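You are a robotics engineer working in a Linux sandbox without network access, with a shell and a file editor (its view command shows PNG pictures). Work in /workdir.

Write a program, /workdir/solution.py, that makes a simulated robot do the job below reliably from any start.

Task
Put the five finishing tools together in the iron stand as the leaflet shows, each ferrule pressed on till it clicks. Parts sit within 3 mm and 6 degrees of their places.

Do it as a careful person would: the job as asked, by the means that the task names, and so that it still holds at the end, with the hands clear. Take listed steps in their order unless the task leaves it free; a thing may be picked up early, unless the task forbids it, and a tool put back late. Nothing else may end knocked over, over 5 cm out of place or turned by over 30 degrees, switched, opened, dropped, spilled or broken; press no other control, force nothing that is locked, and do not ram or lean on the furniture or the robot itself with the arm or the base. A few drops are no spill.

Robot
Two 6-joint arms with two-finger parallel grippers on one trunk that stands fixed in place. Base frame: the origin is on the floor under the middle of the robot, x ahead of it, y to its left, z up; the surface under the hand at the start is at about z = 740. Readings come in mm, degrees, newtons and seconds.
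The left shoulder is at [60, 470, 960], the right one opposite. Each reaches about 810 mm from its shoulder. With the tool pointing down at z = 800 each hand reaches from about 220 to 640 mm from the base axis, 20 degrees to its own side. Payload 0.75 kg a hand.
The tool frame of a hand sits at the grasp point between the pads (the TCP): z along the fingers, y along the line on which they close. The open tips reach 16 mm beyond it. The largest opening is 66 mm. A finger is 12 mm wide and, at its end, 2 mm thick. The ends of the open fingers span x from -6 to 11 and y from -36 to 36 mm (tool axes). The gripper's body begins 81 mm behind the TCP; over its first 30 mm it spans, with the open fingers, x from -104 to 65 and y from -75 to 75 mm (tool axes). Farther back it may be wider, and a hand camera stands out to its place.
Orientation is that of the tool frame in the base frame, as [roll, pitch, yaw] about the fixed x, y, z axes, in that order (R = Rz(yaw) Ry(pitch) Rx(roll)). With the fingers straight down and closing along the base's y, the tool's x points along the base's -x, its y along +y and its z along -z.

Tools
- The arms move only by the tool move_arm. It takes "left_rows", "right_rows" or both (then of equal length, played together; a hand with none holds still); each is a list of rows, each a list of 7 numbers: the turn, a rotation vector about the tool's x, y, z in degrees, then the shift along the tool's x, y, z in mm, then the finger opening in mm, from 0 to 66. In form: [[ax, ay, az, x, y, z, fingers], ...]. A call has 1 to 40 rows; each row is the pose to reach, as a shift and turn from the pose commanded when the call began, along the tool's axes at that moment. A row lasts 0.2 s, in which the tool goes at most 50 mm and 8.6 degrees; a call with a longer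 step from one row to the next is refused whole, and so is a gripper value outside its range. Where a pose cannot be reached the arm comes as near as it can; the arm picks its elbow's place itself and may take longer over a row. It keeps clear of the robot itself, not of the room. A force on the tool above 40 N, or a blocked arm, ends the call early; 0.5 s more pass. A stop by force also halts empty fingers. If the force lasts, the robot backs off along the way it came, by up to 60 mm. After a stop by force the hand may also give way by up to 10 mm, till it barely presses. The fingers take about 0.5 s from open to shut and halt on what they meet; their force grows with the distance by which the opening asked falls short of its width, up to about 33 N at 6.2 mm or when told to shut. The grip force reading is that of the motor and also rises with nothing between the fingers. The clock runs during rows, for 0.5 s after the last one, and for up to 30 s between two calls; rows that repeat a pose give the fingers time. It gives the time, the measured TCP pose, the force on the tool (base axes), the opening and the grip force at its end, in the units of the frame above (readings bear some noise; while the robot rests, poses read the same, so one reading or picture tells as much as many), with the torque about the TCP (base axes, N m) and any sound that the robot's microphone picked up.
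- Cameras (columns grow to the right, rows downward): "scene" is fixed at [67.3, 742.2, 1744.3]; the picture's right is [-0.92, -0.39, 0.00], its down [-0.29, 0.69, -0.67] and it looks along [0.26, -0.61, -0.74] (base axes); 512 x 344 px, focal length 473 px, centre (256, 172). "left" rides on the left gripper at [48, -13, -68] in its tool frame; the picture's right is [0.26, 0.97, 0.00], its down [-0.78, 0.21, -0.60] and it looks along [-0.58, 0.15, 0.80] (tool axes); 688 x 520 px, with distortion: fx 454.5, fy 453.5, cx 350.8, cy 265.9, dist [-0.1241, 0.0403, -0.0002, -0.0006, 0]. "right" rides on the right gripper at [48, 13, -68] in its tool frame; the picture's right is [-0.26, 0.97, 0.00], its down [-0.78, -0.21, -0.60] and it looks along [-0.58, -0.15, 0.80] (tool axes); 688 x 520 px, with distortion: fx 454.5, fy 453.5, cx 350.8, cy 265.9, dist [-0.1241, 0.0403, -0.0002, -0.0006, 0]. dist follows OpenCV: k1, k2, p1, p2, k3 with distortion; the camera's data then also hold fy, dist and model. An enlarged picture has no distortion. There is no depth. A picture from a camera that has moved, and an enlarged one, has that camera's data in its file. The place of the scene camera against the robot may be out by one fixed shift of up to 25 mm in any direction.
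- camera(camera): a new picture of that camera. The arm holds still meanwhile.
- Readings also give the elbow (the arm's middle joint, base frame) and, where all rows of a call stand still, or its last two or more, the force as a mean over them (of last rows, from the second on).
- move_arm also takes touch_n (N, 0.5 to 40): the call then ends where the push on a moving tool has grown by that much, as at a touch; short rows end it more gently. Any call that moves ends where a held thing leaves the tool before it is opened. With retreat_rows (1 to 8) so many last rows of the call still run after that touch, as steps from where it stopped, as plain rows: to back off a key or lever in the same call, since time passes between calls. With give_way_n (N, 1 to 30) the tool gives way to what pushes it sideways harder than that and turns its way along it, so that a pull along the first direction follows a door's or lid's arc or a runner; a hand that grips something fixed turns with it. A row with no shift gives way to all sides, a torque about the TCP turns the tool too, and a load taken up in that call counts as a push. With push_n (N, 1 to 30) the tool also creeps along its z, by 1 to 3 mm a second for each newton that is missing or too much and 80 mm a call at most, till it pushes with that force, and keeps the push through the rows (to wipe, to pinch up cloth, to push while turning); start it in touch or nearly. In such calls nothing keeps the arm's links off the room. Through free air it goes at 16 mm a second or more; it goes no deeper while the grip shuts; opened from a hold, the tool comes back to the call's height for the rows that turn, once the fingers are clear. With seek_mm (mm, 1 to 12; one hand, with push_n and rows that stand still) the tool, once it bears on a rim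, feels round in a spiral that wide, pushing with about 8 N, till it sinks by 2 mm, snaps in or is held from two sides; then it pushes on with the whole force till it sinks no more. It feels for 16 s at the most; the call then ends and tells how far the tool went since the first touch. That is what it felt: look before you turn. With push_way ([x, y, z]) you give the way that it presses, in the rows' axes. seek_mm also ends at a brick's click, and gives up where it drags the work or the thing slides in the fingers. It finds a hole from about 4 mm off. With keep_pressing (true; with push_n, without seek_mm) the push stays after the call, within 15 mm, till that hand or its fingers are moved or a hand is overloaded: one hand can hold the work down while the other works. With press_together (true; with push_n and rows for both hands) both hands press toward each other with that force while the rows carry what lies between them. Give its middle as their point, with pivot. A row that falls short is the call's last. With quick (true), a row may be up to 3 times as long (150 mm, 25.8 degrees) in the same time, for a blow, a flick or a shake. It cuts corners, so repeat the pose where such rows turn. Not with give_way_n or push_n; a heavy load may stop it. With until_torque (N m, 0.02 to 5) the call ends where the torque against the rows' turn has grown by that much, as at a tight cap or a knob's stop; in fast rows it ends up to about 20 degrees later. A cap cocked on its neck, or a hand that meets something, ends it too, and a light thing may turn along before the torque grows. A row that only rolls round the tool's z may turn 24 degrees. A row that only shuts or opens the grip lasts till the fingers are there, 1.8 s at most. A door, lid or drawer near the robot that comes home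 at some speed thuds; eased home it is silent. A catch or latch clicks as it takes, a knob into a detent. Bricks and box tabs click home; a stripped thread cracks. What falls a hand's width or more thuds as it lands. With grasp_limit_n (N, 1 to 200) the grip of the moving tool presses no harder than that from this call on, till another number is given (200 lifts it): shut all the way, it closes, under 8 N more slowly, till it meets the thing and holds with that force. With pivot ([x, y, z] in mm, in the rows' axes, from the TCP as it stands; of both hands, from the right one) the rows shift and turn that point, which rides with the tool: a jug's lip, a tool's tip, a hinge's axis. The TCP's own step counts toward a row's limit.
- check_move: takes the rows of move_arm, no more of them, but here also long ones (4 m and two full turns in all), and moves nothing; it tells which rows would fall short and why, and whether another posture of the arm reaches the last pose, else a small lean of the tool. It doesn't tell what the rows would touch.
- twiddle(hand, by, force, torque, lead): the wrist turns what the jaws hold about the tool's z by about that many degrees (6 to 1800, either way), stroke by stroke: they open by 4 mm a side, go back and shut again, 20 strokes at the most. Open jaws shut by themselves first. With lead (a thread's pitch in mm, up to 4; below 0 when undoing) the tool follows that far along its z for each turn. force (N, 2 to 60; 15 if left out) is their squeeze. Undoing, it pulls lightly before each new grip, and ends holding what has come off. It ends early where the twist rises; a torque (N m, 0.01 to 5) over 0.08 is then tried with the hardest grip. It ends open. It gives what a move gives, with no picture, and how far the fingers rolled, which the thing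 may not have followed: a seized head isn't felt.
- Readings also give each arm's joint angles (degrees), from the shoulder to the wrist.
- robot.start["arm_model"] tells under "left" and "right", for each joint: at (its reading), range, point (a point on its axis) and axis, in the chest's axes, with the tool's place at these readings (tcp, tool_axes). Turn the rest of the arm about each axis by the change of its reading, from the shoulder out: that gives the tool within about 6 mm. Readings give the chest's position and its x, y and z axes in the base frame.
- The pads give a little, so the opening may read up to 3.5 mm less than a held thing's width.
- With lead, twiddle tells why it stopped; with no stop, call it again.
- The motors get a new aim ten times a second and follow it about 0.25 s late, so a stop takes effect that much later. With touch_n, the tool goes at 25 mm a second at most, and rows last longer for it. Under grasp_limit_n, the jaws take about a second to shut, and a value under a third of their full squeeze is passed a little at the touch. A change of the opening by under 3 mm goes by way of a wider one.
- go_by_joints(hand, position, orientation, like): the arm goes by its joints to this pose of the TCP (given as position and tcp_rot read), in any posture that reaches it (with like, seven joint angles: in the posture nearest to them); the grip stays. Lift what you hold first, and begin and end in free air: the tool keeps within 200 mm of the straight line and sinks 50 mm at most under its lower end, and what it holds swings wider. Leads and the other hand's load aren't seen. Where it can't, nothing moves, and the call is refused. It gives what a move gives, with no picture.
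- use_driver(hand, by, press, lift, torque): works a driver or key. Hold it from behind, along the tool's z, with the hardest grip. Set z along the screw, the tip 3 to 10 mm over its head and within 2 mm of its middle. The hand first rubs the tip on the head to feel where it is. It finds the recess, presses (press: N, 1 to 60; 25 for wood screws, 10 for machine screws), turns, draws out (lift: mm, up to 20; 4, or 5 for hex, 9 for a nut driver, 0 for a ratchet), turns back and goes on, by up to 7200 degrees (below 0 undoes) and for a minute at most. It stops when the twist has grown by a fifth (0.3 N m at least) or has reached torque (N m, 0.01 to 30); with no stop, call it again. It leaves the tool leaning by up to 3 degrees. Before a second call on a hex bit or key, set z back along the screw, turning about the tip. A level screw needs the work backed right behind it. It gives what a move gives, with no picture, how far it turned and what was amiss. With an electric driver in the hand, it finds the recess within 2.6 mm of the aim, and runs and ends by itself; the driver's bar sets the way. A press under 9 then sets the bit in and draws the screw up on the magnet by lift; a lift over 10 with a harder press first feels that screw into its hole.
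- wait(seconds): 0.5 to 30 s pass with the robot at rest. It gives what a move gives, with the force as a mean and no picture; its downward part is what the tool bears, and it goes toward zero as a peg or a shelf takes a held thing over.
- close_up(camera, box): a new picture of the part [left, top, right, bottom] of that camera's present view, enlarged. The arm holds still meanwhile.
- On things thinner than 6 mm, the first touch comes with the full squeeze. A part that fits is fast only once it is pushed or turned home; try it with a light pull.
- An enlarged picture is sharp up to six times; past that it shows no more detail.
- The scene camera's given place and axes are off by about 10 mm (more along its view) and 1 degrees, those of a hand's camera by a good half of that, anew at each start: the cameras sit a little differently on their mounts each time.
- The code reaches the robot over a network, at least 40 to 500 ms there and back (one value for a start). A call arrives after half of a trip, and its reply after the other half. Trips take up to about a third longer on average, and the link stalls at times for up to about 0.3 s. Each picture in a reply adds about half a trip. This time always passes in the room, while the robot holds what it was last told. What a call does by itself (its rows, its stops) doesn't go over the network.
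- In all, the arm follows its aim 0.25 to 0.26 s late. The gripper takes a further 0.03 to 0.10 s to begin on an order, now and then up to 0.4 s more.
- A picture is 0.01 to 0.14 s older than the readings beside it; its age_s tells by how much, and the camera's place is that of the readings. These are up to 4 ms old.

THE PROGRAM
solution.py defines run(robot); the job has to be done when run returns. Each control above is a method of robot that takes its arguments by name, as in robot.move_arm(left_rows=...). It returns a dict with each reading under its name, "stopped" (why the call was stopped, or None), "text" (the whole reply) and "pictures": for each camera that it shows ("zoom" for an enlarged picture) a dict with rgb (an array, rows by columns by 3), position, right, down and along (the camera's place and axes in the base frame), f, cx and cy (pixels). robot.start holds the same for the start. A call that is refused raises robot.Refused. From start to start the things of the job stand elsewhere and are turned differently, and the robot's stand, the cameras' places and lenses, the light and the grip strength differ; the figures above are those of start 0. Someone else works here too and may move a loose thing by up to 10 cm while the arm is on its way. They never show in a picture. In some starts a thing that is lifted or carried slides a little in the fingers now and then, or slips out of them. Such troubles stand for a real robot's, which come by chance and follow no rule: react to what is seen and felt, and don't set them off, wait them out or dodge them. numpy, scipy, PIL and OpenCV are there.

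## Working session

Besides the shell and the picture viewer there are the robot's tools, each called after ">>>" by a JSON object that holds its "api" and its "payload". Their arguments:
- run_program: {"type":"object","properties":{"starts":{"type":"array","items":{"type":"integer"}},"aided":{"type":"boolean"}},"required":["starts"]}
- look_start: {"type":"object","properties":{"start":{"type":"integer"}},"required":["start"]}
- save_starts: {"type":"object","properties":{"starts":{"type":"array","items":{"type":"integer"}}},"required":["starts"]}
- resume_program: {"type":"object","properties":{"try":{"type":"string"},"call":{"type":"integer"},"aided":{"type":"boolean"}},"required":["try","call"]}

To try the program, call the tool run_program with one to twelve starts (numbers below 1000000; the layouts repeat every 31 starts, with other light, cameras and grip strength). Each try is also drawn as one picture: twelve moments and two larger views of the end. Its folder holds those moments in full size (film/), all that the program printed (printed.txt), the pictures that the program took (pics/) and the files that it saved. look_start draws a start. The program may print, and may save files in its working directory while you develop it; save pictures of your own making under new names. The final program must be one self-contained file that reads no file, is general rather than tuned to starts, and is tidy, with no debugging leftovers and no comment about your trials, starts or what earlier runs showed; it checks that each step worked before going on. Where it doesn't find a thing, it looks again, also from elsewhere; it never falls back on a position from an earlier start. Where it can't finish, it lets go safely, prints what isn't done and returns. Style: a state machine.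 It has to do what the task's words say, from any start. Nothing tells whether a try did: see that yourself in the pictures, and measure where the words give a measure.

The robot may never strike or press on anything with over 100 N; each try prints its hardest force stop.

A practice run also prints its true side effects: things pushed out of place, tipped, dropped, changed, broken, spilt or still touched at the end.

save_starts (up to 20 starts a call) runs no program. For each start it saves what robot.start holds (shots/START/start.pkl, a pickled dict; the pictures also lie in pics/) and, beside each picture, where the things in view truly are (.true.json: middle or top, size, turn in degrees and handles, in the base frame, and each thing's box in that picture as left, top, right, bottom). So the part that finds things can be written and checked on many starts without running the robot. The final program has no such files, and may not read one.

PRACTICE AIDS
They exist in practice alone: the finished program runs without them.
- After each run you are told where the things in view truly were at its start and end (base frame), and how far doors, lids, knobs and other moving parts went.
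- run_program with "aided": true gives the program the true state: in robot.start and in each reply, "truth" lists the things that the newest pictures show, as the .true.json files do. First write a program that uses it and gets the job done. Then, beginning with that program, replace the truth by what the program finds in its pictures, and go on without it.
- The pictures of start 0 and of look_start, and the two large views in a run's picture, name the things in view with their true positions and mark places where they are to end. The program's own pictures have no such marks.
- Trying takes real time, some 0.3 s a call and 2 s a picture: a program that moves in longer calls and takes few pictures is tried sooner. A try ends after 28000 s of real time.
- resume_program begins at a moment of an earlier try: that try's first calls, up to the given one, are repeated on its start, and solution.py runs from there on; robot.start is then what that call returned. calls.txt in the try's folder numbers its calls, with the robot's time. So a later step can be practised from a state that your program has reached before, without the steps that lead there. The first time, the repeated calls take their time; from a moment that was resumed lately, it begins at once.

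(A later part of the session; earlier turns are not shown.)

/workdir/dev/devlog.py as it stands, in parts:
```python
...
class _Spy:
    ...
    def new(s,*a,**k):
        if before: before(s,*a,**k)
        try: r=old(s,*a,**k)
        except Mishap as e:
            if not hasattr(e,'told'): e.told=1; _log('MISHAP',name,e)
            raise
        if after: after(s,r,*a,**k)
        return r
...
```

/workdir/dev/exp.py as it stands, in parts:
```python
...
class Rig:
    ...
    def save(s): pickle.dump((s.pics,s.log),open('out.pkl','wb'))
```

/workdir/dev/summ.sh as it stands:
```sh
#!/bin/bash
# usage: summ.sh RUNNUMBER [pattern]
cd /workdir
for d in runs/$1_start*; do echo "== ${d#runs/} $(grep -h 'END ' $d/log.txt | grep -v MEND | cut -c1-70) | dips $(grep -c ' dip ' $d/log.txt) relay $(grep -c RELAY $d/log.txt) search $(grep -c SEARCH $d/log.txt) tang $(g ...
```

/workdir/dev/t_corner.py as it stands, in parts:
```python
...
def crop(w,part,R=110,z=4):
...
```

>>> {"api": "run_program", "payload": {"starts": [136,137,138,139,140,141,142,143,144,145,146,147]}}

```text
start 136: the program ran to its end; ended at 1338 s after 827 calls; force stops 0; side effects: none; picture: runs/030_start136/film.png
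truly, at the start (base frame, mm): iron tool stand middle [507.0, 39.0, 757.0], turned -90.0 degrees; red handle middle [412.0, 315.0, 785.0], turned 25.0 degrees; star head middle [375.0, 79.0, 749.0], turned -145.0 degrees; yellow handle middle [571.0, 253.0, 785.0], turned -61.0 degrees; ring head middle [351.0, -12.0, 748.0], turned -82.0 degrees; green handle middle [474.0, 256.0, 785.0], turned 163.0 degrees; bar head middle [516.0, -134.0, 746.0], turned -109.0 degrees; blue handle middle [574.0, 117.0, 785.0], turned -63.0 degrees; cross head middle [442.0, -204.0, 748.0], turned -75.0 degrees; white handle middle [657.0, 291.0, 785.0], turned 47.0 degrees; triangle head middle [482.0, -239.0, 750.0], turned 78.0 degrees; ferrule middle [452.0, 111.0, 747.0], turned 97.0 degrees; ferrule middle [272.0, 52.0, 747.0], turned -84.0 degrees; ferrule middle [360.0, -83.0, 747.0], turned 148.0 degrees; ferrule middle [516.0, 265.0, 747.0], turned -15.0 degrees; ferrule middle [433.0, 30.0, 747.0], turned 48.0 degrees
truly, at the end (base frame, mm): iron tool stand middle [507.0, 39.0, 757.0], turned -90.0 degrees; red handle middle [508.0, 139.0, 795.0], turned -2.0 degrees; star head middle [508.0, 140.0, 845.0], turned -19.0 degrees; yellow handle middle [507.0, 89.0, 795.0], turned -98.0 degrees; ring head middle [508.0, 89.0, 845.0], turned 122.0 degrees; green handle middle [507.0, 39.0, 795.0], turned 119.0 degrees; bar head middle [507.0, 39.0, 845.0], turned 90.0 degrees; blue handle middle [507.0, -10.0, 795.0], turned 18.0 degrees; cross head middle [507.0, -10.0, 845.0], turned 90.0 degrees; white handle middle [507.0, -61.0, 795.0], turned 15.0 degrees; triangle head middle [504.0, -64.0, 845.0], turned 150.0 degrees; ferrule middle [507.0, 89.0, 833.0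], turned 102.0 degrees; ferrule middle [507.0, -61.0, 833.0], turned -174.0 degrees; ferrule middle [508.0, 139.0, 833.0], turned 134.0 degrees; ferrule middle [507.0, -10.0, 833.0], turned 12.0 degrees; ferrule middle [507.0, 39.0, 833.0], turned 3.0 degrees

start 137: the program ran to its end; ended at 1106 s after 706 calls; force stops 0; side effects: none; picture: runs/030_start137/film.png
truly, at the start (base frame, mm): iron tool stand middle [560.0, 80.0, 757.0], turned -90.0 degrees; red handle middle [737.0, 371.0, 785.0], turned -18.0 degrees; star head middle [439.0, 142.0, 749.0], turned 2.0 degrees; yellow handle middle [374.0, 360.0, 785.0], turned 104.0 degrees; ring head middle [486.0, -40.0, 748.0], turned -63.0 degrees; green handle middle [464.0, 70.0, 785.0], turned -79.0 degrees; bar head middle [338.0, -158.0, 746.0], turned -112.0 degrees; blue handle middle [640.0, 40.0, 785.0], turned 121.0 degrees; cross head middle [328.0, 21.0, 748.0], turned -107.0 degrees; white handle middle [646.0, 333.0, 785.0], turned 84.0 degrees; triangle head middle [410.0, -178.0, 750.0], turned -150.0 degrees; ferrule middle [490.0, 113.0, 747.0], turned -131.0 degrees; ferrule middle [413.0, -21.0, 747.0], turned 103.0 degrees; ferrule middle [447.0, 193.0, 747.0], turned -68.0 degrees; ferrule middle [507.0, 250.0, 747.0], turned 56.0 degrees; letter m type middle [485.0, 420.0, 752.0], turned -90.0 degrees
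truly, at the end (base frame, mm): iron tool stand middle [560.0, 80.0, 757.0], turned -90.0 degrees; red handle middle [560.0, 180.0, 795.0], turned 7.0 degrees; star head middle [559.0, 179.0, 845.0], turned 125.0 degrees; yellow handle middle [560.0, 130.0, 795.0], turned -92.0 degrees; ring head middle [560.0, 130.0, 845.0], turned 112.0 degrees; green handle middle [560.0, 80.0, 795.0], turned -109.0 degrees; bar head middle [560.0, 80.0, 845.0], turned 91.0 degrees; blue handle middle [560.0, 30.0, 795.0], turned 150.0 degrees; cross head middle [560.0, 30.0, 845.0], turned 90.0 degrees; white handle middle [560.0, -20.0, 795.0], turned 140.0 degrees; triangle head middle [558.0, -23.0, 845.0], turned 150.0 degrees; ferrule middle [560.0, 130.0, 833.0], turned -123.0 degrees; ferrule middle [560.0, -20.0, 833.0], turned -167.0 degrees; ferrule middle [560.0, 30.0, 833.0], turned -178.0 degrees; brown mailer left inner wall middle [335.0, -519.0, 741.0], turned to -0.0 degrees (shut 90.0, open 0.0); brown mailer left wall top middle [335.0, -550.0, 741.0], turned to -0.0 degrees (shut 90.0, open 0.0)
truly, parts that move: brown mailer left inner wall turns from 90 (shut) to 0 (open) degrees: -0 at the start, -0 to -0 on the way, -0 at the end; brown mailer left wall top turns from 90 (shut) to 0 (open) degrees: -0 at the start, -0 to -0 on the way, -0 at the end

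start 138: the program ran to its end; ended at 1106 s after 709 calls; force stops 0; side effects: none; picture: runs/030_start138/film.png
truly, at the start (base frame, mm): iron tool stand middle [553.0, 86.0, 757.0], turned -87.0 degrees; red handle middle [474.0, 290.0, 785.0], turned 61.0 degrees; star head middle [402.0, 169.0, 749.0], turned -121.0 degrees; yellow handle middle [298.0, 255.0, 785.0], turned 41.0 degrees; ring head middle [687.0, -175.0, 748.0], turned 134.0 degrees; green handle middle [426.0, 303.0, 785.0], turned 137.0 degrees; bar head middle [390.0, -90.0, 746.0], turned -42.0 degrees; blue handle middle [458.0, 222.0, 785.0], turned 109.0 degrees; cross head middle [464.0, -66.0, 748.0], turned 104.0 degrees; white handle middle [345.0, 67.0, 785.0], turned 3.0 degrees; triangle head middle [442.0, 3.0, 750.0], turned -118.0 degrees; ferrule middle [365.0, -24.0, 747.0], turned -147.0 degrees; ferrule middle [590.0, 334.0, 747.0], turned -31.0 degrees; ferrule middle [577.0, 282.0, 747.0], turned 52.0 degrees; ferrule middle [570.0, -68.0, 747.0], turned 72.0 degrees; ferrule middle [409.0, -253.0, 747.0], turned 140.0 degrees
truly, at the end (base frame, mm): iron tool stand middle [553.0, 86.0, 757.0], turned -87.0 degrees; red handle middle [549.0, 185.0, 795.0], turned 46.0 degrees; star head middle [548.0, 185.0, 845.0], turned 128.0 degrees; yellow handle middle [551.0, 136.0, 795.0], turned 14.0 degrees; ring head middle [552.0, 136.0, 845.0], turned 129.0 degrees; green handle middle [553.0, 85.0, 795.0], turned 95.0 degrees; bar head middle [553.0, 85.0, 845.0], turned 91.0 degrees; blue handle middle [555.0, 36.0, 795.0], turned 21.0 degrees; cross head middle [556.0, 36.0, 845.0], turned 93.0 degrees; white handle middle [558.0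, -14.0, 795.0], turned 139.0 degrees; triangle head middle [556.0, -17.0, 845.0], turned 152.0 degrees; ferrule middle [549.0, 185.0, 833.0], turned -105.0 degrees; ferrule middle [553.0, 85.0, 833.0], turned -53.0 degrees; ferrule middle [551.0, 136.0, 833.0], turned 34.0 degrees; ferrule middle [558.0, -14.0, 833.0], turned 44.0 degrees; ferrule middle [555.0, 36.0, 833.0], turned -104.0 degrees

start 139: the program ran to its end; ended at 1269 s after 834 calls; force stops 0; side effects: none; picture: runs/030_start139/film.png
truly, at the start (base frame, mm): iron tool stand middle [504.0, 73.0, 757.0], turned -92.0 degrees; red handle middle [582.0, 344.0, 785.0], turned 112.0 degrees; star head middle [583.0, 48.0, 749.0], turned -112.0 degrees; yellow handle middle [364.0, -59.0, 785.0], turned 85.0 degrees; ring head middle [516.0, -191.0, 748.0], turned -59.0 degrees; green handle middle [438.0, 180.0, 785.0], turned 101.0 degrees; bar head middle [302.0, 93.0, 746.0], turned -123.0 degrees; blue handle middle [485.0, 248.0, 785.0], turned 50.0 degrees; cross head middle [430.0, 32.0, 748.0], turned 24.0 degrees; white handle middle [571.0, -13.0, 785.0], turned 154.0 degrees; triangle head middle [659.0, -168.0, 750.0], turned 153.0 degrees; ferrule middle [393.0, 235.0, 747.0], turned -26.0 degrees; ferrule middle [250.0, -30.0, 747.0], turned 92.0 degrees; ferrule middle [565.0, 120.0, 747.0], turned 8.0 degrees; ferrule middle [339.0, 188.0, 747.0], turned 130.0 degrees; ferrule middle [392.0, 120.0, 747.0], turned -125.0 degrees
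truly, at the end (base frame, mm): iron tool stand middle [504.0, 73.0, 757.0], turned -92.0 degrees; red handle middle [508.0, 172.0, 795.0], turned 92.0 degrees; yellow handle middle [506.0, 122.0, 795.0], turned 68.0 degrees; ring head middle [507.0, 122.0, 845.0], turned 131.0 degrees; green handle middle [504.0, 72.0, 795.0], turned 103.0 degrees; bar head middle [504.0, 73.0, 845.0], turned 87.0 degrees; blue handle middle [502.0, 23.0, 795.0], turned 23.0 degrees; cross head middle [503.0, 23.0, 845.0], turned 177.0 degrees; white handle middle [500.0, -27.0, 795.0], turned -177.0 degrees; triangle head middle [498.0, -24.0, 845.0], turned 28.0 degrees; ferrule middle [500.0, -27.0, 833.0], turned -16.0 degrees; ferrule middle [502.0, 23.0, 833.0], turned -114.0 degrees; brown mailer left inner wall middle [285.0, -519.0, 741.0], turned to -0.0 degrees (shut 90.0, open 0.0); brown mailer left wall top middle [285.0, -550.0, 741.0], turned to -0.0 degrees (shut 90.0, open 0.0); banded wax cake middle [445.0, -410.0, 748.0], turned -94.0 degrees; brown mailer left back ear middle [364.0, -593.0, 741.0], turned to 0.0 degrees (shut 90.0, open 0.0)
truly, parts that move: brown mailer left inner wall turns from 90 (shut) to 0 (open) degrees: -0 at the start, -0 to -0 on the way, -0 at the end; brown mailer left wall top turns from 90 (shut) to 0 (open) degrees: -0 at the start, -0 to -0 on the way, -0 at the end; brown mailer left back ear turns from 90 (shut) to 0 (open) degrees: 0 at the start, 0 to 0 on the way, 0 at the end

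start 140: the program ran to its end; ended at 1045 s after 666 calls; force stops 0; side effects: none; picture: runs/030_start140/film.png
truly, at the start (base frame, mm): iron tool stand middle [495.0, 0.0, 757.0], turned -84.0 degrees; red handle middle [489.0, 286.0, 785.0], turned -5.0 degrees; star head middle [384.0, -18.0, 749.0], turned 104.0 degrees; yellow handle middle [434.0, 183.0, 785.0], turned 88.0 degrees; ring head middle [484.0, -269.0, 748.0], turned -169.0 degrees; green handle middle [572.0, 10.0, 785.0], turned 127.0 degrees; bar head middle [514.0, -225.0, 746.0], turned -59.0 degrees; blue handle middle [355.0, 187.0, 785.0], turned -64.0 degrees; cross head middle [330.0, -10.0, 748.0], turned -6.0 degrees; white handle middle [385.0, 118.0, 785.0], turned -69.0 degrees; triangle head middle [352.0, -115.0, 750.0], turned 103.0 degrees; ferrule middle [582.0, 175.0, 747.0], turned -157.0 degrees; ferrule middle [513.0, 170.0, 747.0], turned 68.0 degrees; ferrule middle [274.0, 259.0, 747.0], turned -30.0 degrees; ferrule middle [584.0, -45.0, 747.0], turned -122.0 degrees; ferrule middle [621.0, -226.0, 747.0], turned -9.0 degrees
truly, at the end (base frame, mm): iron tool stand middle [495.0, 0.0, 757.0], turned -84.0 degrees; red handle middle [485.0, 100.0, 795.0], turned -23.0 degrees; star head middle [484.0, 100.0, 845.0], turned 132.0 degrees; yellow handle middle [490.0, 50.0, 795.0], turned 62.0 degrees; ring head middle [490.0, 50.0, 845.0], turned 107.0 degrees; bar head middle [495.0, 1.0, 845.0], turned 94.0 degrees; blue handle middle [500.0, -49.0, 795.0], turned 78.0 degrees; cross head middle [500.0, -49.0, 845.0], turned -174.0 degrees; white handle middle [506.0, -99.0, 795.0], turned -51.0 degrees; triangle head middle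 [504.0, -101.0, 845.0], turned 154.0 degrees; ferrule middle [495.0, 0.0, 833.0], turned -138.0 degrees; ferrule middle [485.0, 100.0, 833.0], turned 147.0 degrees; ferrule middle [500.0, -49.0, 833.0], turned 37.0 degrees; ferrule middle [490.0, 50.0, 833.0], turned 85.0 degrees; ferrule middle [506.0, -99.0, 833.0], turned 48.0 degrees; banded wax cake middle [445.0, -460.0, 748.0], turned -94.0 degrees

start 141: the program ran to its end; ended at 1053 s after 640 calls; force stops 0; side effects: none; picture: runs/030_start141/film.png
truly, at the start (base frame, mm): iron tool stand middle [611.0, 62.0, 757.0], turned 82.0 degrees; red handle middle [666.0, 406.0, 785.0], turned -125.0 degrees; star head middle [490.0, -51.0, 749.0], turned -105.0 degrees; yellow handle middle [334.0, 244.0, 785.0], turned -56.0 degrees; ring head middle [470.0, -198.0, 748.0], turned 36.0 degrees; green handle middle [537.0, 200.0, 785.0], turned 109.0 degrees; bar head middle [323.0, -98.0, 746.0], turned -123.0 degrees; blue handle middle [586.0, 246.0, 785.0], turned 152.0 degrees; cross head middle [377.0, 5.0, 748.0], turned 157.0 degrees; white handle middle [530.0, 264.0, 785.0], turned -21.0 degrees; triangle head middle [523.0, 51.0, 750.0], turned -39.0 degrees; ferrule middle [576.0, 349.0, 747.0], turned 61.0 degrees; ferrule middle [425.0, 95.0, 747.0], turned -105.0 degrees; ferrule middle [680.0, -213.0, 747.0], turned -147.0 degrees; ferrule middle [493.0, 121.0, 747.0], turned 150.0 degrees; ferrule middle [529.0, 309.0, 747.0], turned 84.0 degrees
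truly, at the end (base frame, mm): iron tool stand middle [611.0, 62.0, 757.0], turned 82.0 degrees; red handle middle [596.0, -37.0, 795.0], turned 157.0 degrees; star head middle [595.0, -37.0, 845.0], turned 83.0 degrees; yellow handle middle [604.0, 13.0, 795.0], turned -168.0 degrees; ring head middle [604.0, 12.0, 845.0], turned 111.0 degrees; green handle middle [611.0, 63.0, 795.0], turned 52.0 degrees; bar head middle [611.0, 62.0, 845.0], turned 81.0 degrees; blue handle middle [618.0, 112.0, 795.0], turned 20.0 degrees; cross head middle [618.0, 111.0, 845.0], turned 81.0 degrees; white handle middle [625.0, 161.0, 795.0], turned 21.0 degrees; triangle head middle [622.0, 162.0, 845.0], turned 81.0 degrees; ferrule middle [625.0, 161.0, 833.0], turned -93.0 degrees; ferrule middle [618.0, 112.0, 833.0], turned 129.0 degrees; ferrule middle [604.0, 13.0, 833.0], turned -46.0 degrees; brown mailer left inner wall middle [335.0, -519.0, 741.0], turned to -0.0 degrees (shut 90.0, open 0.0); brown mailer left wall top middle [335.0, -550.0, 741.0], turned to -0.0 degrees (shut 90.0, open 0.0)
truly, parts that move: brown mailer left inner wall turns from 90 (shut) to 0 (open) degrees: -0 at the start, -0 to -0 on the way, -0 at the end; brown mailer left wall top turns from 90 (shut) to 0 (open) degrees: -0 at the start, -0 to -0 on the way, -0 at the end

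start 142: the program ran to its end; ended at 1094 s after 699 calls; force stops 0; side effects: none; picture: runs/030_start142/film.png
truly, at the start (base frame, mm): iron tool stand middle [510.0, 30.0, 757.0], turned -90.0 degrees; red handle middle [410.0, 243.0, 785.0], turned 114.0 degrees; star head middle [579.0, -252.0, 749.0], turned -111.0 degrees; yellow handle middle [436.0, 134.0, 785.0], turned -98.0 degrees; ring head middle [370.0, 142.0, 748.0], turned -5.0 degrees; green handle middle [617.0, 293.0, 785.0], turned -173.0 degrees; bar head middle [666.0, -214.0, 746.0], turned -170.0 degrees; blue handle middle [486.0, 204.0, 785.0], turned -102.0 degrees; cross head middle [326.0, -80.0, 748.0], turned -70.0 degrees; white handle middle [376.0, 26.0, 785.0], turned -103.0 degrees; triangle head middle [561.0, -48.0, 750.0], turned -179.0 degrees; ferrule middle [428.0, 324.0, 747.0], turned -123.0 degrees; ferrule middle [305.0, 28.0, 747.0], turned 154.0 degrees; ferrule middle [410.0, -44.0, 747.0], turned -5.0 degrees; ferrule middle [503.0, -274.0, 747.0], turned 97.0 degrees; ferrule middle [290.0, 150.0, 747.0], turned -5.0 degrees
truly, at the end (base frame, mm): iron tool stand middle [510.0, 30.0, 757.0], turned -90.0 degrees; red handle middle [510.0, 129.0, 795.0], turned 101.0 degrees; star head middle [509.0, 129.0, 845.0], turned 126.0 degrees; yellow handle middle [510.0, 80.0, 795.0], turned -126.0 degrees; ring head middle [510.0, 80.0, 845.0], turned 132.0 degrees; green handle middle [510.0, 30.0, 795.0], turned 121.0 degrees; bar head middle [511.0, 29.0, 845.0], turned 90.0 degrees; blue handle middle [510.0, -20.0, 795.0], turned 23.0 degrees; cross head middle [510.0, -21.0, 845.0], turned 90.0 degrees; white handle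 middle [510.0, -70.0, 795.0], turned -123.0 degrees; triangle head middle [508.0, -73.0, 845.0], turned 150.0 degrees; ferrule middle [510.0, 80.0, 833.0], turned 125.0 degrees; ferrule middle [510.0, -70.0, 833.0], turned 158.0 degrees; ferrule middle [510.0, 129.0, 833.0], turned -72.0 degrees; ferrule middle [510.0, -20.0, 833.0], turned 32.0 degrees; ferrule middle [510.0, 30.0, 833.0], turned 123.0 degrees

start 143: the program ran to its end; ended at 1221 s after 741 calls; force stops 0; side effects: none; picture: runs/030_start143/film.png
truly, at the start (base frame, mm): iron tool stand middle [526.0, 75.0, 757.0], turned -76.0 degrees; red handle middle [615.0, 41.0, 785.0], turned -152.0 degrees; star head middle [341.0, 74.0, 749.0], turned 59.0 degrees; yellow handle middle [648.0, 332.0, 785.0], turned -53.0 degrees; ring head middle [434.0, -28.0, 748.0], turned 9.0 degrees; green handle middle [314.0, 327.0, 785.0], turned 124.0 degrees; bar head middle [630.0, 143.0, 746.0], turned -83.0 degrees; blue handle middle [397.0, 262.0, 785.0], turned 178.0 degrees; cross head middle [524.0, -168.0, 748.0], turned 43.0 degrees; white handle middle [302.0, 175.0, 785.0], turned 164.0 degrees; triangle head middle [617.0, -24.0, 750.0], turned -165.0 degrees; ferrule middle [439.0, 286.0, 747.0], turned 168.0 degrees; ferrule middle [421.0, 209.0, 747.0], turned -131.0 degrees; ferrule middle [531.0, 280.0, 747.0], turned 47.0 degrees; ferrule middle [623.0, -188.0, 747.0], turned -84.0 degrees; ferrule middle [312.0, -118.0, 747.0], turned -4.0 degrees
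truly, at the end (base frame, mm): iron tool stand middle [527.0, 75.0, 757.0], turned -76.0 degrees; red handle middle [502.0, 173.0, 795.0], turned -39.0 degrees; star head middle [501.0, 174.0, 845.0], turned -3.0 degrees; yellow handle middle [515.0, 124.0, 795.0], turned -109.0 degrees; ring head middle [515.0, 125.0, 845.0], turned 129.0 degrees; green handle middle [527.0, 75.0, 795.0], turned -131.0 degrees; bar head middle [527.0, 75.0, 845.0], turned 106.0 degrees; blue handle middle [539.0, 27.0, 795.0], turned 107.0 degrees; cross head middle [539.0, 27.0, 845.0], turned -166.0 degrees; white handle middle [551.0, -21.0, 795.0], turned 145.0 degrees; triangle head middle [550.0, -24.0, 845.0], turned 165.0 degrees; ferrule middle [515.0, 124.0, 833.0], turned 150.0 degrees; ferrule middle [502.0, 173.0, 833.0], turned 137.0 degrees; ferrule middle [539.0, 27.0, 833.0], turned 94.0 degrees; ferrule middle [527.0, 75.0, 833.0], turned -85.0 degrees; ferrule middle [551.0, -21.0, 833.0], turned 145.0 degrees
truly, parts that move: brown mailer left inner wall turns from 90 (shut) to 0 (open) degrees: -0 at the start, -0 to -0 on the way, -0 at the end; brown mailer left outer wall turns from 90 (shut) to 0 (open) degrees: -0 at the start, -0 to -0 on the way, -0 at the end

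start 144: the program ran to its end; ended at 1354 s after 742 calls; force stops 0; side effects: none; picture: runs/030_start144/film.png
truly, at the start (base frame, mm): iron tool stand middle [553.0, 56.0, 757.0], turned 87.0 degrees; red handle middle [383.0, 210.0, 785.0], turned -54.0 degrees; star head middle [557.0, -217.0, 749.0], turned -62.0 degrees; yellow handle middle [729.0, 368.0, 785.0], turned -123.0 degrees; ring head middle [575.0, -168.0, 748.0], turned 6.0 degrees; green handle middle [465.0, 232.0, 785.0], turned 60.0 degrees; bar head middle [479.0, -207.0, 746.0], turned -33.0 degrees; blue handle middle [662.0, 378.0, 785.0], turned -54.0 degrees; cross head middle [364.0, 54.0, 748.0], turned 130.0 degrees; white handle middle [441.0, 97.0, 785.0], turned -150.0 degrees; triangle head middle [691.0, -180.0, 750.0], turned -17.0 degrees; ferrule middle [491.0, 175.0, 747.0], turned -103.0 degrees; ferrule middle [377.0, -21.0, 747.0], turned 122.0 degrees; ferrule middle [356.0, -71.0, 747.0], turned 154.0 degrees; ferrule middle [360.0, -177.0, 747.0], turned 67.0 degrees; ferrule middle [412.0, -149.0, 747.0], turned -70.0 degrees
truly, at the end (base frame, mm): iron tool stand middle [553.0, 56.0, 757.0], turned 87.0 degrees; green handle middle [553.0, 56.0, 795.0], turned 86.0 degrees; bar head middle [553.0, 56.0, 845.0], turned 87.0 degrees; blue handle middle [556.0, 105.0, 795.0], turned -80.0 degrees; cross head middle [556.0, 105.0, 845.0], turned -3.0 degrees; white handle middle [559.0, 156.0, 795.0], turned -139.0 degrees; triangle head middle [556.0, 156.0, 845.0], turned 87.0 degrees; ferrule middle [553.0, 56.0, 833.0], turned 174.0 degrees; ferrule middle [559.0, 156.0, 833.0], turned -144.0 degrees; ferrule middle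 [556.0, 105.0, 833.0], turned -121.0 degrees; brown mailer left inner wall middle [335.0, -519.0, 741.0], turned to -0.0 degrees (shut 90.0, open 0.0); brown mailer left wall top middle [335.0, -550.0, 741.0], turned to -0.0 degrees (shut 90.0, open 0.0); brown mailer left outer wall middle [335.0, -583.0, 741.0], turned to -0.0 degrees (shut 90.0, open 0.0); brown mailer left back ear middle [414.0, -593.0, 741.0], turned to 0.0 degrees (shut 90.0, open 0.0); banded wax cake middle [495.0, -410.0, 748.0], turned -94.0 degrees; brown mailer left lid wing middle [495.0, -602.0, 741.0], turned to 0.0 degrees (shut 90.0, open 0.0)
truly, parts that move: brown mailer left inner wall turns from 90 (shut) to 0 (open) degrees: -0 at the start, -0 to -0 on the way, -0 at the end; brown mailer left wall top turns from 90 (shut) to 0 (open) degrees: -0 at the start, -0 to -0 on the way, -0 at the end; brown mailer left outer wall turns from 90 (shut) to 0 (open) degrees: -0 at the start, -0 to -0 on the way, -0 at the end; brown mailer left back ear turns from 90 (shut) to 0 (open) degrees: 0 at the start, 0 to 0 on the way, 0 at the end; brown mailer left lid wing turns from 90 (shut) to 0 (open) degrees: 0 at the start, 0 to 0 on the way, 0 at the end

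start 145: the program ran to its end; ended at 1089 s after 648 calls; force stops 0; side effects: none; picture: runs/030_start145/film.png
truly, at the start (base frame, mm): iron tool stand middle [507.0, -3.0, 757.0], turned -93.0 degrees; red handle middle [436.0, 83.0, 785.0], turned 78.0 degrees; star head middle [574.0, 154.0, 749.0], turned 8.0 degrees; yellow handle middle [463.0, 194.0, 785.0], turned -148.0 degrees; ring head middle [316.0, -133.0, 748.0], turned 13.0 degrees; green handle middle [379.0, 102.0, 785.0], turned -161.0 degrees; bar head middle [580.0, -281.0, 746.0], turned -107.0 degrees; blue handle middle [326.0, 0.0, 785.0], turned -81.0 degrees; cross head middle [436.0, -111.0, 748.0], turned -129.0 degrees; white handle middle [320.0, 67.0, 785.0], turned 1.0 degrees; triangle head middle [446.0, -238.0, 750.0], turned 71.0 degrees; ferrule middle [581.0, 91.0, 747.0], turned 64.0 degrees; ferrule middle [299.0, 261.0, 747.0], turned 54.0 degrees; ferrule middle [466.0, 267.0, 747.0], turned -93.0 degrees; ferrule middle [577.0, 45.0, 747.0], turned 127.0 degrees; ferrule middle [373.0, 25.0, 747.0], turned -174.0 degrees
truly, at the end (base frame, mm): iron tool stand middle [507.0, -3.0, 757.0], turned -93.0 degrees; red handle middle [513.0, 97.0, 795.0], turned 80.0 degrees; star head middle [514.0, 98.0, 845.0], turned -21.0 degrees; yellow handle middle [510.0, 47.0, 795.0], turned -170.0 degrees; ring head middle [510.0, 47.0, 845.0], turned 106.0 degrees; green handle middle [507.0, -3.0, 795.0], turned -176.0 degrees; bar head middle [507.0, -3.0, 845.0], turned 87.0 degrees; blue handle middle [504.0, -52.0, 795.0], turned -88.0 degrees; cross head middle [505.0, -52.0, 845.0], turned 87.0 degrees; white handle middle [501.0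, -103.0, 795.0], turned -25.0 degrees; triangle head middle [499.0, -105.0, 845.0], turned 146.0 degrees; ferrule middle [501.0, -103.0, 833.0], turned -39.0 degrees; ferrule middle [504.0, -52.0, 833.0], turned -38.0 degrees; ferrule middle [507.0, -3.0, 833.0], turned 6.0 degrees; ferrule middle [510.0, 47.0, 833.0], turned 119.0 degrees; ferrule middle [513.0, 97.0, 833.0], turned -162.0 degrees

start 146: the program ran to its end; ended at 1002 s after 646 calls; force stops 0; side effects: none; picture: runs/030_start146/film.png
truly, at the start (base frame, mm): iron tool stand middle [493.0, 17.0, 757.0], turned -88.0 degrees; red handle middle [291.0, 273.0, 785.0], turned 122.0 degrees; star head middle [578.0, -225.0, 749.0], turned 135.0 degrees; yellow handle middle [398.0, 6.0, 785.0], turned -18.0 degrees; ring head middle [572.0, 109.0, 748.0], turned -45.0 degrees; green handle middle [525.0, 204.0, 785.0], turned 170.0 degrees; bar head middle [443.0, -250.0, 746.0], turned -178.0 degrees; blue handle middle [429.0, 165.0, 785.0], turned 118.0 degrees; cross head middle [663.0, -259.0, 748.0], turned 93.0 degrees; white handle middle [429.0, -87.0, 785.0], turned -151.0 degrees; triangle head middle [327.0, -111.0, 750.0], turned 31.0 degrees; ferrule middle [464.0, 249.0, 747.0], turned 114.0 degrees; ferrule middle [412.0, 57.0, 747.0], turned 62.0 degrees; ferrule middle [334.0, 91.0, 747.0], turned -75.0 degrees; ferrule middle [511.0, -266.0, 747.0], turned 103.0 degrees; ferrule middle [563.0, -54.0, 747.0], turned 57.0 degrees
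truly, at the end (base frame, mm): iron tool stand middle [493.0, 17.0, 757.0], turned -88.0 degrees; red handle middle [490.0, 117.0, 795.0], turned 88.0 degrees; yellow handle middle [491.0, 66.0, 795.0], turned -19.0 degrees; ring head middle [492.0, 67.0, 845.0], turned 116.0 degrees; green handle middle [493.0, 17.0, 795.0], turned 126.0 degrees; bar head middle [493.0, 17.0, 845.0], turned 91.0 degrees; blue handle middle [496.0, -33.0, 795.0], turned -121.0 degrees; cross head middle [496.0, -33.0, 845.0], turned 93.0 degrees; white handle middle [497.0, -83.0, 795.0], turned -155.0 degrees; triangle head middle [496.0, -86.0, 845.0], turned 152.0 degrees; ferrule middle [491.0, 66.0, 833.0], turned 2.0 degrees; ferrule middle [493.0, 17.0, 833.0], turned -72.0 degrees; ferrule middle [496.0, -33.0, 833.0], turned 63.0 degrees; ferrule middle [497.0, -83.0, 833.0], turned 35.0 degrees; banded wax cake middle [445.0, -460.0, 748.0], turned -94.0 degrees; brown mailer left inner wall middle [285.0, -569.0, 741.0], turned to -0.0 degrees (shut 90.0, open 0.0)
truly, parts that move: brown mailer left lid wing turns from 90 (shut) to 0 (open) degrees: 0 at the start, 0 to 0 on the way, 0 at the end; brown mailer left inner wall turns from 90 (shut) to 0 (open) degrees: -0 at the start, -0 to -0 on the way, -0 at the end

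start 147: the program ran to its end; ended at 1236 s after 738 calls; force stops 0; side effects: none; picture: runs/030_start147/film.png
truly, at the start (base frame, mm): iron tool stand middle [341.0, -84.0, 757.0], turned 173.0 degrees; red handle middle [447.0, 237.0, 785.0], turned 124.0 degrees; star head middle [412.0, 130.0, 749.0], turned -2.0 degrees; yellow handle middle [580.0, -42.0, 785.0], turned -9.0 degrees; ring head middle [546.0, 34.0, 748.0], turned 69.0 degrees; green handle middle [626.0, 321.0, 785.0], turned 61.0 degrees; bar head middle [518.0, -47.0, 746.0], turned -107.0 degrees; blue handle middle [535.0, 288.0, 785.0], turned 124.0 degrees; cross head middle [554.0, -264.0, 748.0], turned -74.0 degrees; white handle middle [487.0, 107.0, 785.0], turned -143.0 degrees; triangle head middle [355.0, -238.0, 750.0], turned 132.0 degrees; ferrule middle [510.0, 186.0, 747.0], turned -67.0 degrees; ferrule middle [537.0, 118.0, 747.0], turned 171.0 degrees; ferrule middle [351.0, 116.0, 747.0], turned 74.0 degrees; ferrule middle [313.0, 76.0, 747.0], turned 96.0 degrees; ferrule middle [554.0, 165.0, 747.0], turned 33.0 degrees
truly, at the end (base frame, mm): iron tool stand middle [341.0, -84.0, 757.0], turned 173.0 degrees; red handle middle [440.0, -97.0, 795.0], turned -23.0 degrees; star head middle [440.0, -96.0, 845.0], turned 29.0 degrees; yellow handle middle [391.0, -90.0, 795.0], turned -131.0 degrees; ring head middle [391.0, -91.0, 845.0], turned 16.0 degrees; green handle middle [341.0, -84.0, 795.0], turned 3.0 degrees; bar head middle [341.0, -84.0, 845.0], turned 172.0 degrees; blue handle middle [292.0, -78.0, 795.0], turned 76.0 degrees; cross head middle [292.0, -78.0, 845.0], turned 172.0 degrees; white handle middle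 [242.0, -71.0, 795.0], turned -108.0 degrees; triangle head middle [242.0, -74.0, 845.0], turned 171.0 degrees; ferrule middle [440.0, -97.0, 833.0], turned 162.0 degrees; ferrule middle [391.0, -90.0, 833.0], turned 96.0 degrees; ferrule middle [292.0, -78.0, 833.0], turned -171.0 degrees; ferrule middle [242.0, -71.0, 833.0], turned -167.0 degrees; ferrule middle [341.0, -84.0, 833.0], turned -14.0 degrees
truly, parts that move: brown mailer left inner wall turns from 90 (shut) to 0 (open) degrees: -0 at the start, -0 to -0 on the way, -0 at the end; brown mailer left wall top turns from 90 (shut) to 0 (open) degrees: -0 at the start, -0 to -0 on the way, -0 at the end
```

```bash
cd /workdir; dev/summ.sh 030 "" 100 8; ls runs/030_start144/film; python - <<'EOF'
from PIL import Image
im=Image.open('/workdir/runs/030_start144/film.png'); print(im.size)
ims=[Image.open(f'/workdir/runs/030_start{s}/film.png') for s in (144,139)]
w,h=ims[0].size
o=Image.new('RGB',(w,2*int(h*.46)))
for k,i in enumerate(ims): o.paste(i.crop((0,h-int(h*.46),w,h)),(0,k*int(h*.46)))
o.save('/workdir/tmp/a.png')
EOF
```

```text
== 030_start136 [827 t1338 c350] END real 38 min, rss 1102 MB | dips 18 relay 1 search 3 tang 1
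[41] SHOVE bar[ 511.5 -136.8  746.2] right cost 12.1 [-74.2  24.1   0.0] -> [ 455.9 -102.0  746.2]
[104] SHOVE cross[ 437.2 -206.7  748.3] right cost 18.2 [-42.0   0.0   0.0] -> [ 415.2 -213.8  748.3
[134] SHOVE bar[ 504.9 -131.9  746.9] right cost 20.2 [-22.8  -7.4   0.0] -> [ 489.3 -127.8  746.9]
== 030_start137 [706 t1106 c174] END real 32 min, rss 261 MB | dips 15 relay 2 search 0 tang 0
[81] DOUBT_STAND 
[540] MISHAP grip the part is not to be seen
[549] MISHAP grip the part has moved
[590] MEND the green tool's bar
== 030_start138 [709 t1106 c215] END real 32 min, rss 320 MB | dips 16 relay 3 search 0 tang 1
== 030_start139 [834 t1269 c220] END real 35 min, rss 257 MB | dips 19 relay 3 search 4 tang 0
[473] STOPPED stopped in row 26 (left hand): the held thing left the tool; the commanded pose is now
[475] MISHAP travel the move was stopped
[498] STOPPED stopped in row 7 (left hand): the held thing left the tool; the commanded pose is now 
[500] MISHAP pick_up the move was stopped
[633] STOPPED stopped in row 11 (left hand): the held thing left the tool; the commanded pose is now
[635] MISHAP travel the move was stopped
[768] STOPPED stopped in row 11 (right hand): the held thing left the tool; the commanded pose is no
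[770] MISHAP travel the move was stopped
== 030_start140 [666 t1045 c165] END real 30 min, rss 255 MB | dips 16 relay 1 search 0 tang 0
[399] MISHAP grip the part is not to be seen
[627] MEND the white tool's triangle
== 030_start141 [640 t1052 c139] END real 29 min, rss 257 MB | dips 16 relay 1 search 0 tang 0
== 030_start142 [699 t1094 c195] END real 32 min, rss 272 MB | dips 17 relay 2 search 1 tang 1
== 030_start143 [741 t1221 c166] END real 33 min, rss 257 MB | dips 19 relay 2 search 0 tang 1
== 030_start144 [742 t1354 c183] END real 35 min, rss 253 MB | dips 17 relay 3 search 1 tang 0
[58] DOUBT_STAND 
[405] MISHAP grip the part is not to be seen
== 030_start145 [648 t1089 c182] END real 32 min, rss 256 MB | dips 15 relay 2 search 0 tang 0
[400] MISHAP fit that is out of reach
== 030_start146 [646 t1002 c167] END real 30 min, rss 254 MB | dips 17 relay 0 search 0 tang 0
[606] MISHAP fit the held part has shifted
== 030_start147 [738 t1236 c254] END real 36 min, rss 1098 MB | dips 16 relay 2 search 2 tang 0
[220] MISHAP grip the part has moved
[224] SHOVE white handle[425.6   1.3 761.6] left cost 13.8 [21.2 29.1  0.0] -> [438.8  19.0 761.6]
[259] MISHAP grip the part is not to be seen
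00_0s.png
01_44s.png
02_82s.png
03_145s.png
04_221s.png
05_308s.png
06_475s.png
07_655s.png
08_858s.png
09_1010s.png
10_1181s.png
11_1354s.png
(1280, 1000)
```

View /workdir/tmp/a.png

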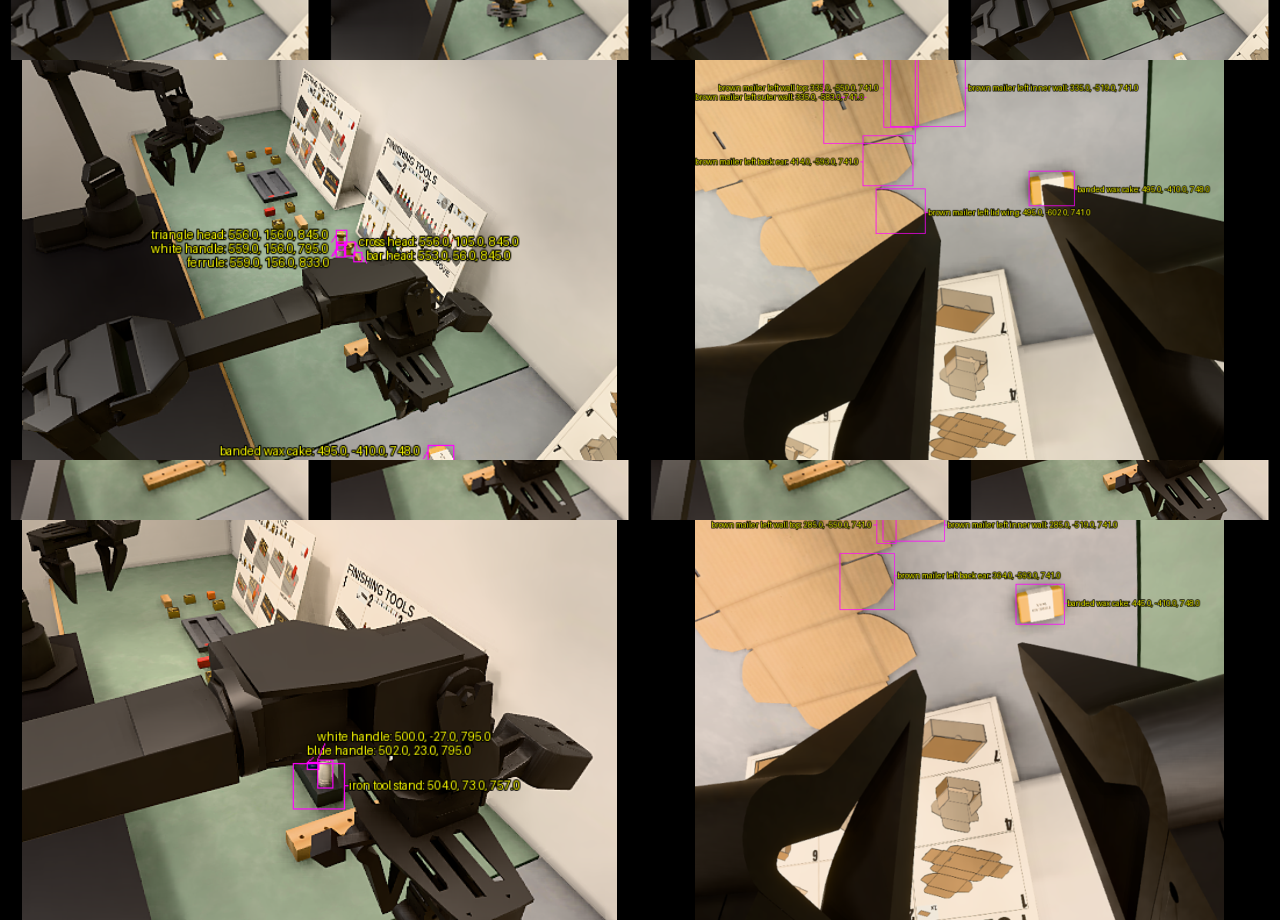

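```bash
cd /workdir; wc -l src/*.py; grep -n "WITHDRAWN\|PARKED" src/*.py
```

```text
   109 src/a_math.py
    87 src/b_shape.py
   147 src/c_view.py
   161 src/d_arm.py
   203 src/e_models.py
   214 src/f_belief.py
   260 src/g_fit.py
   438 src/h_find.py
   386 src/i_plan.py
   327 src/j_skill.py
   452 src/k_job.py
  2784 total
src/i_plan.py:5:PARKED = np.array([0, -15, 105, 0, 90, 0]) * DEG
src/i_plan.py:6:WITHDRAWN = np.array([-55, -15, 105, 0, 90, 0]) * DEG       # the left arm, where it leaves the work in plain view
src/i_plan.py:380:                middle[1:5] += detour * (PARKED - middle)[1:5]
src/j_skill.py:96:            self.travel(PARKED)
src/k_job.py:92:            hand.jump(PARKED)
src/k_job.py:442:                self.travel(WITHDRAWN)
```

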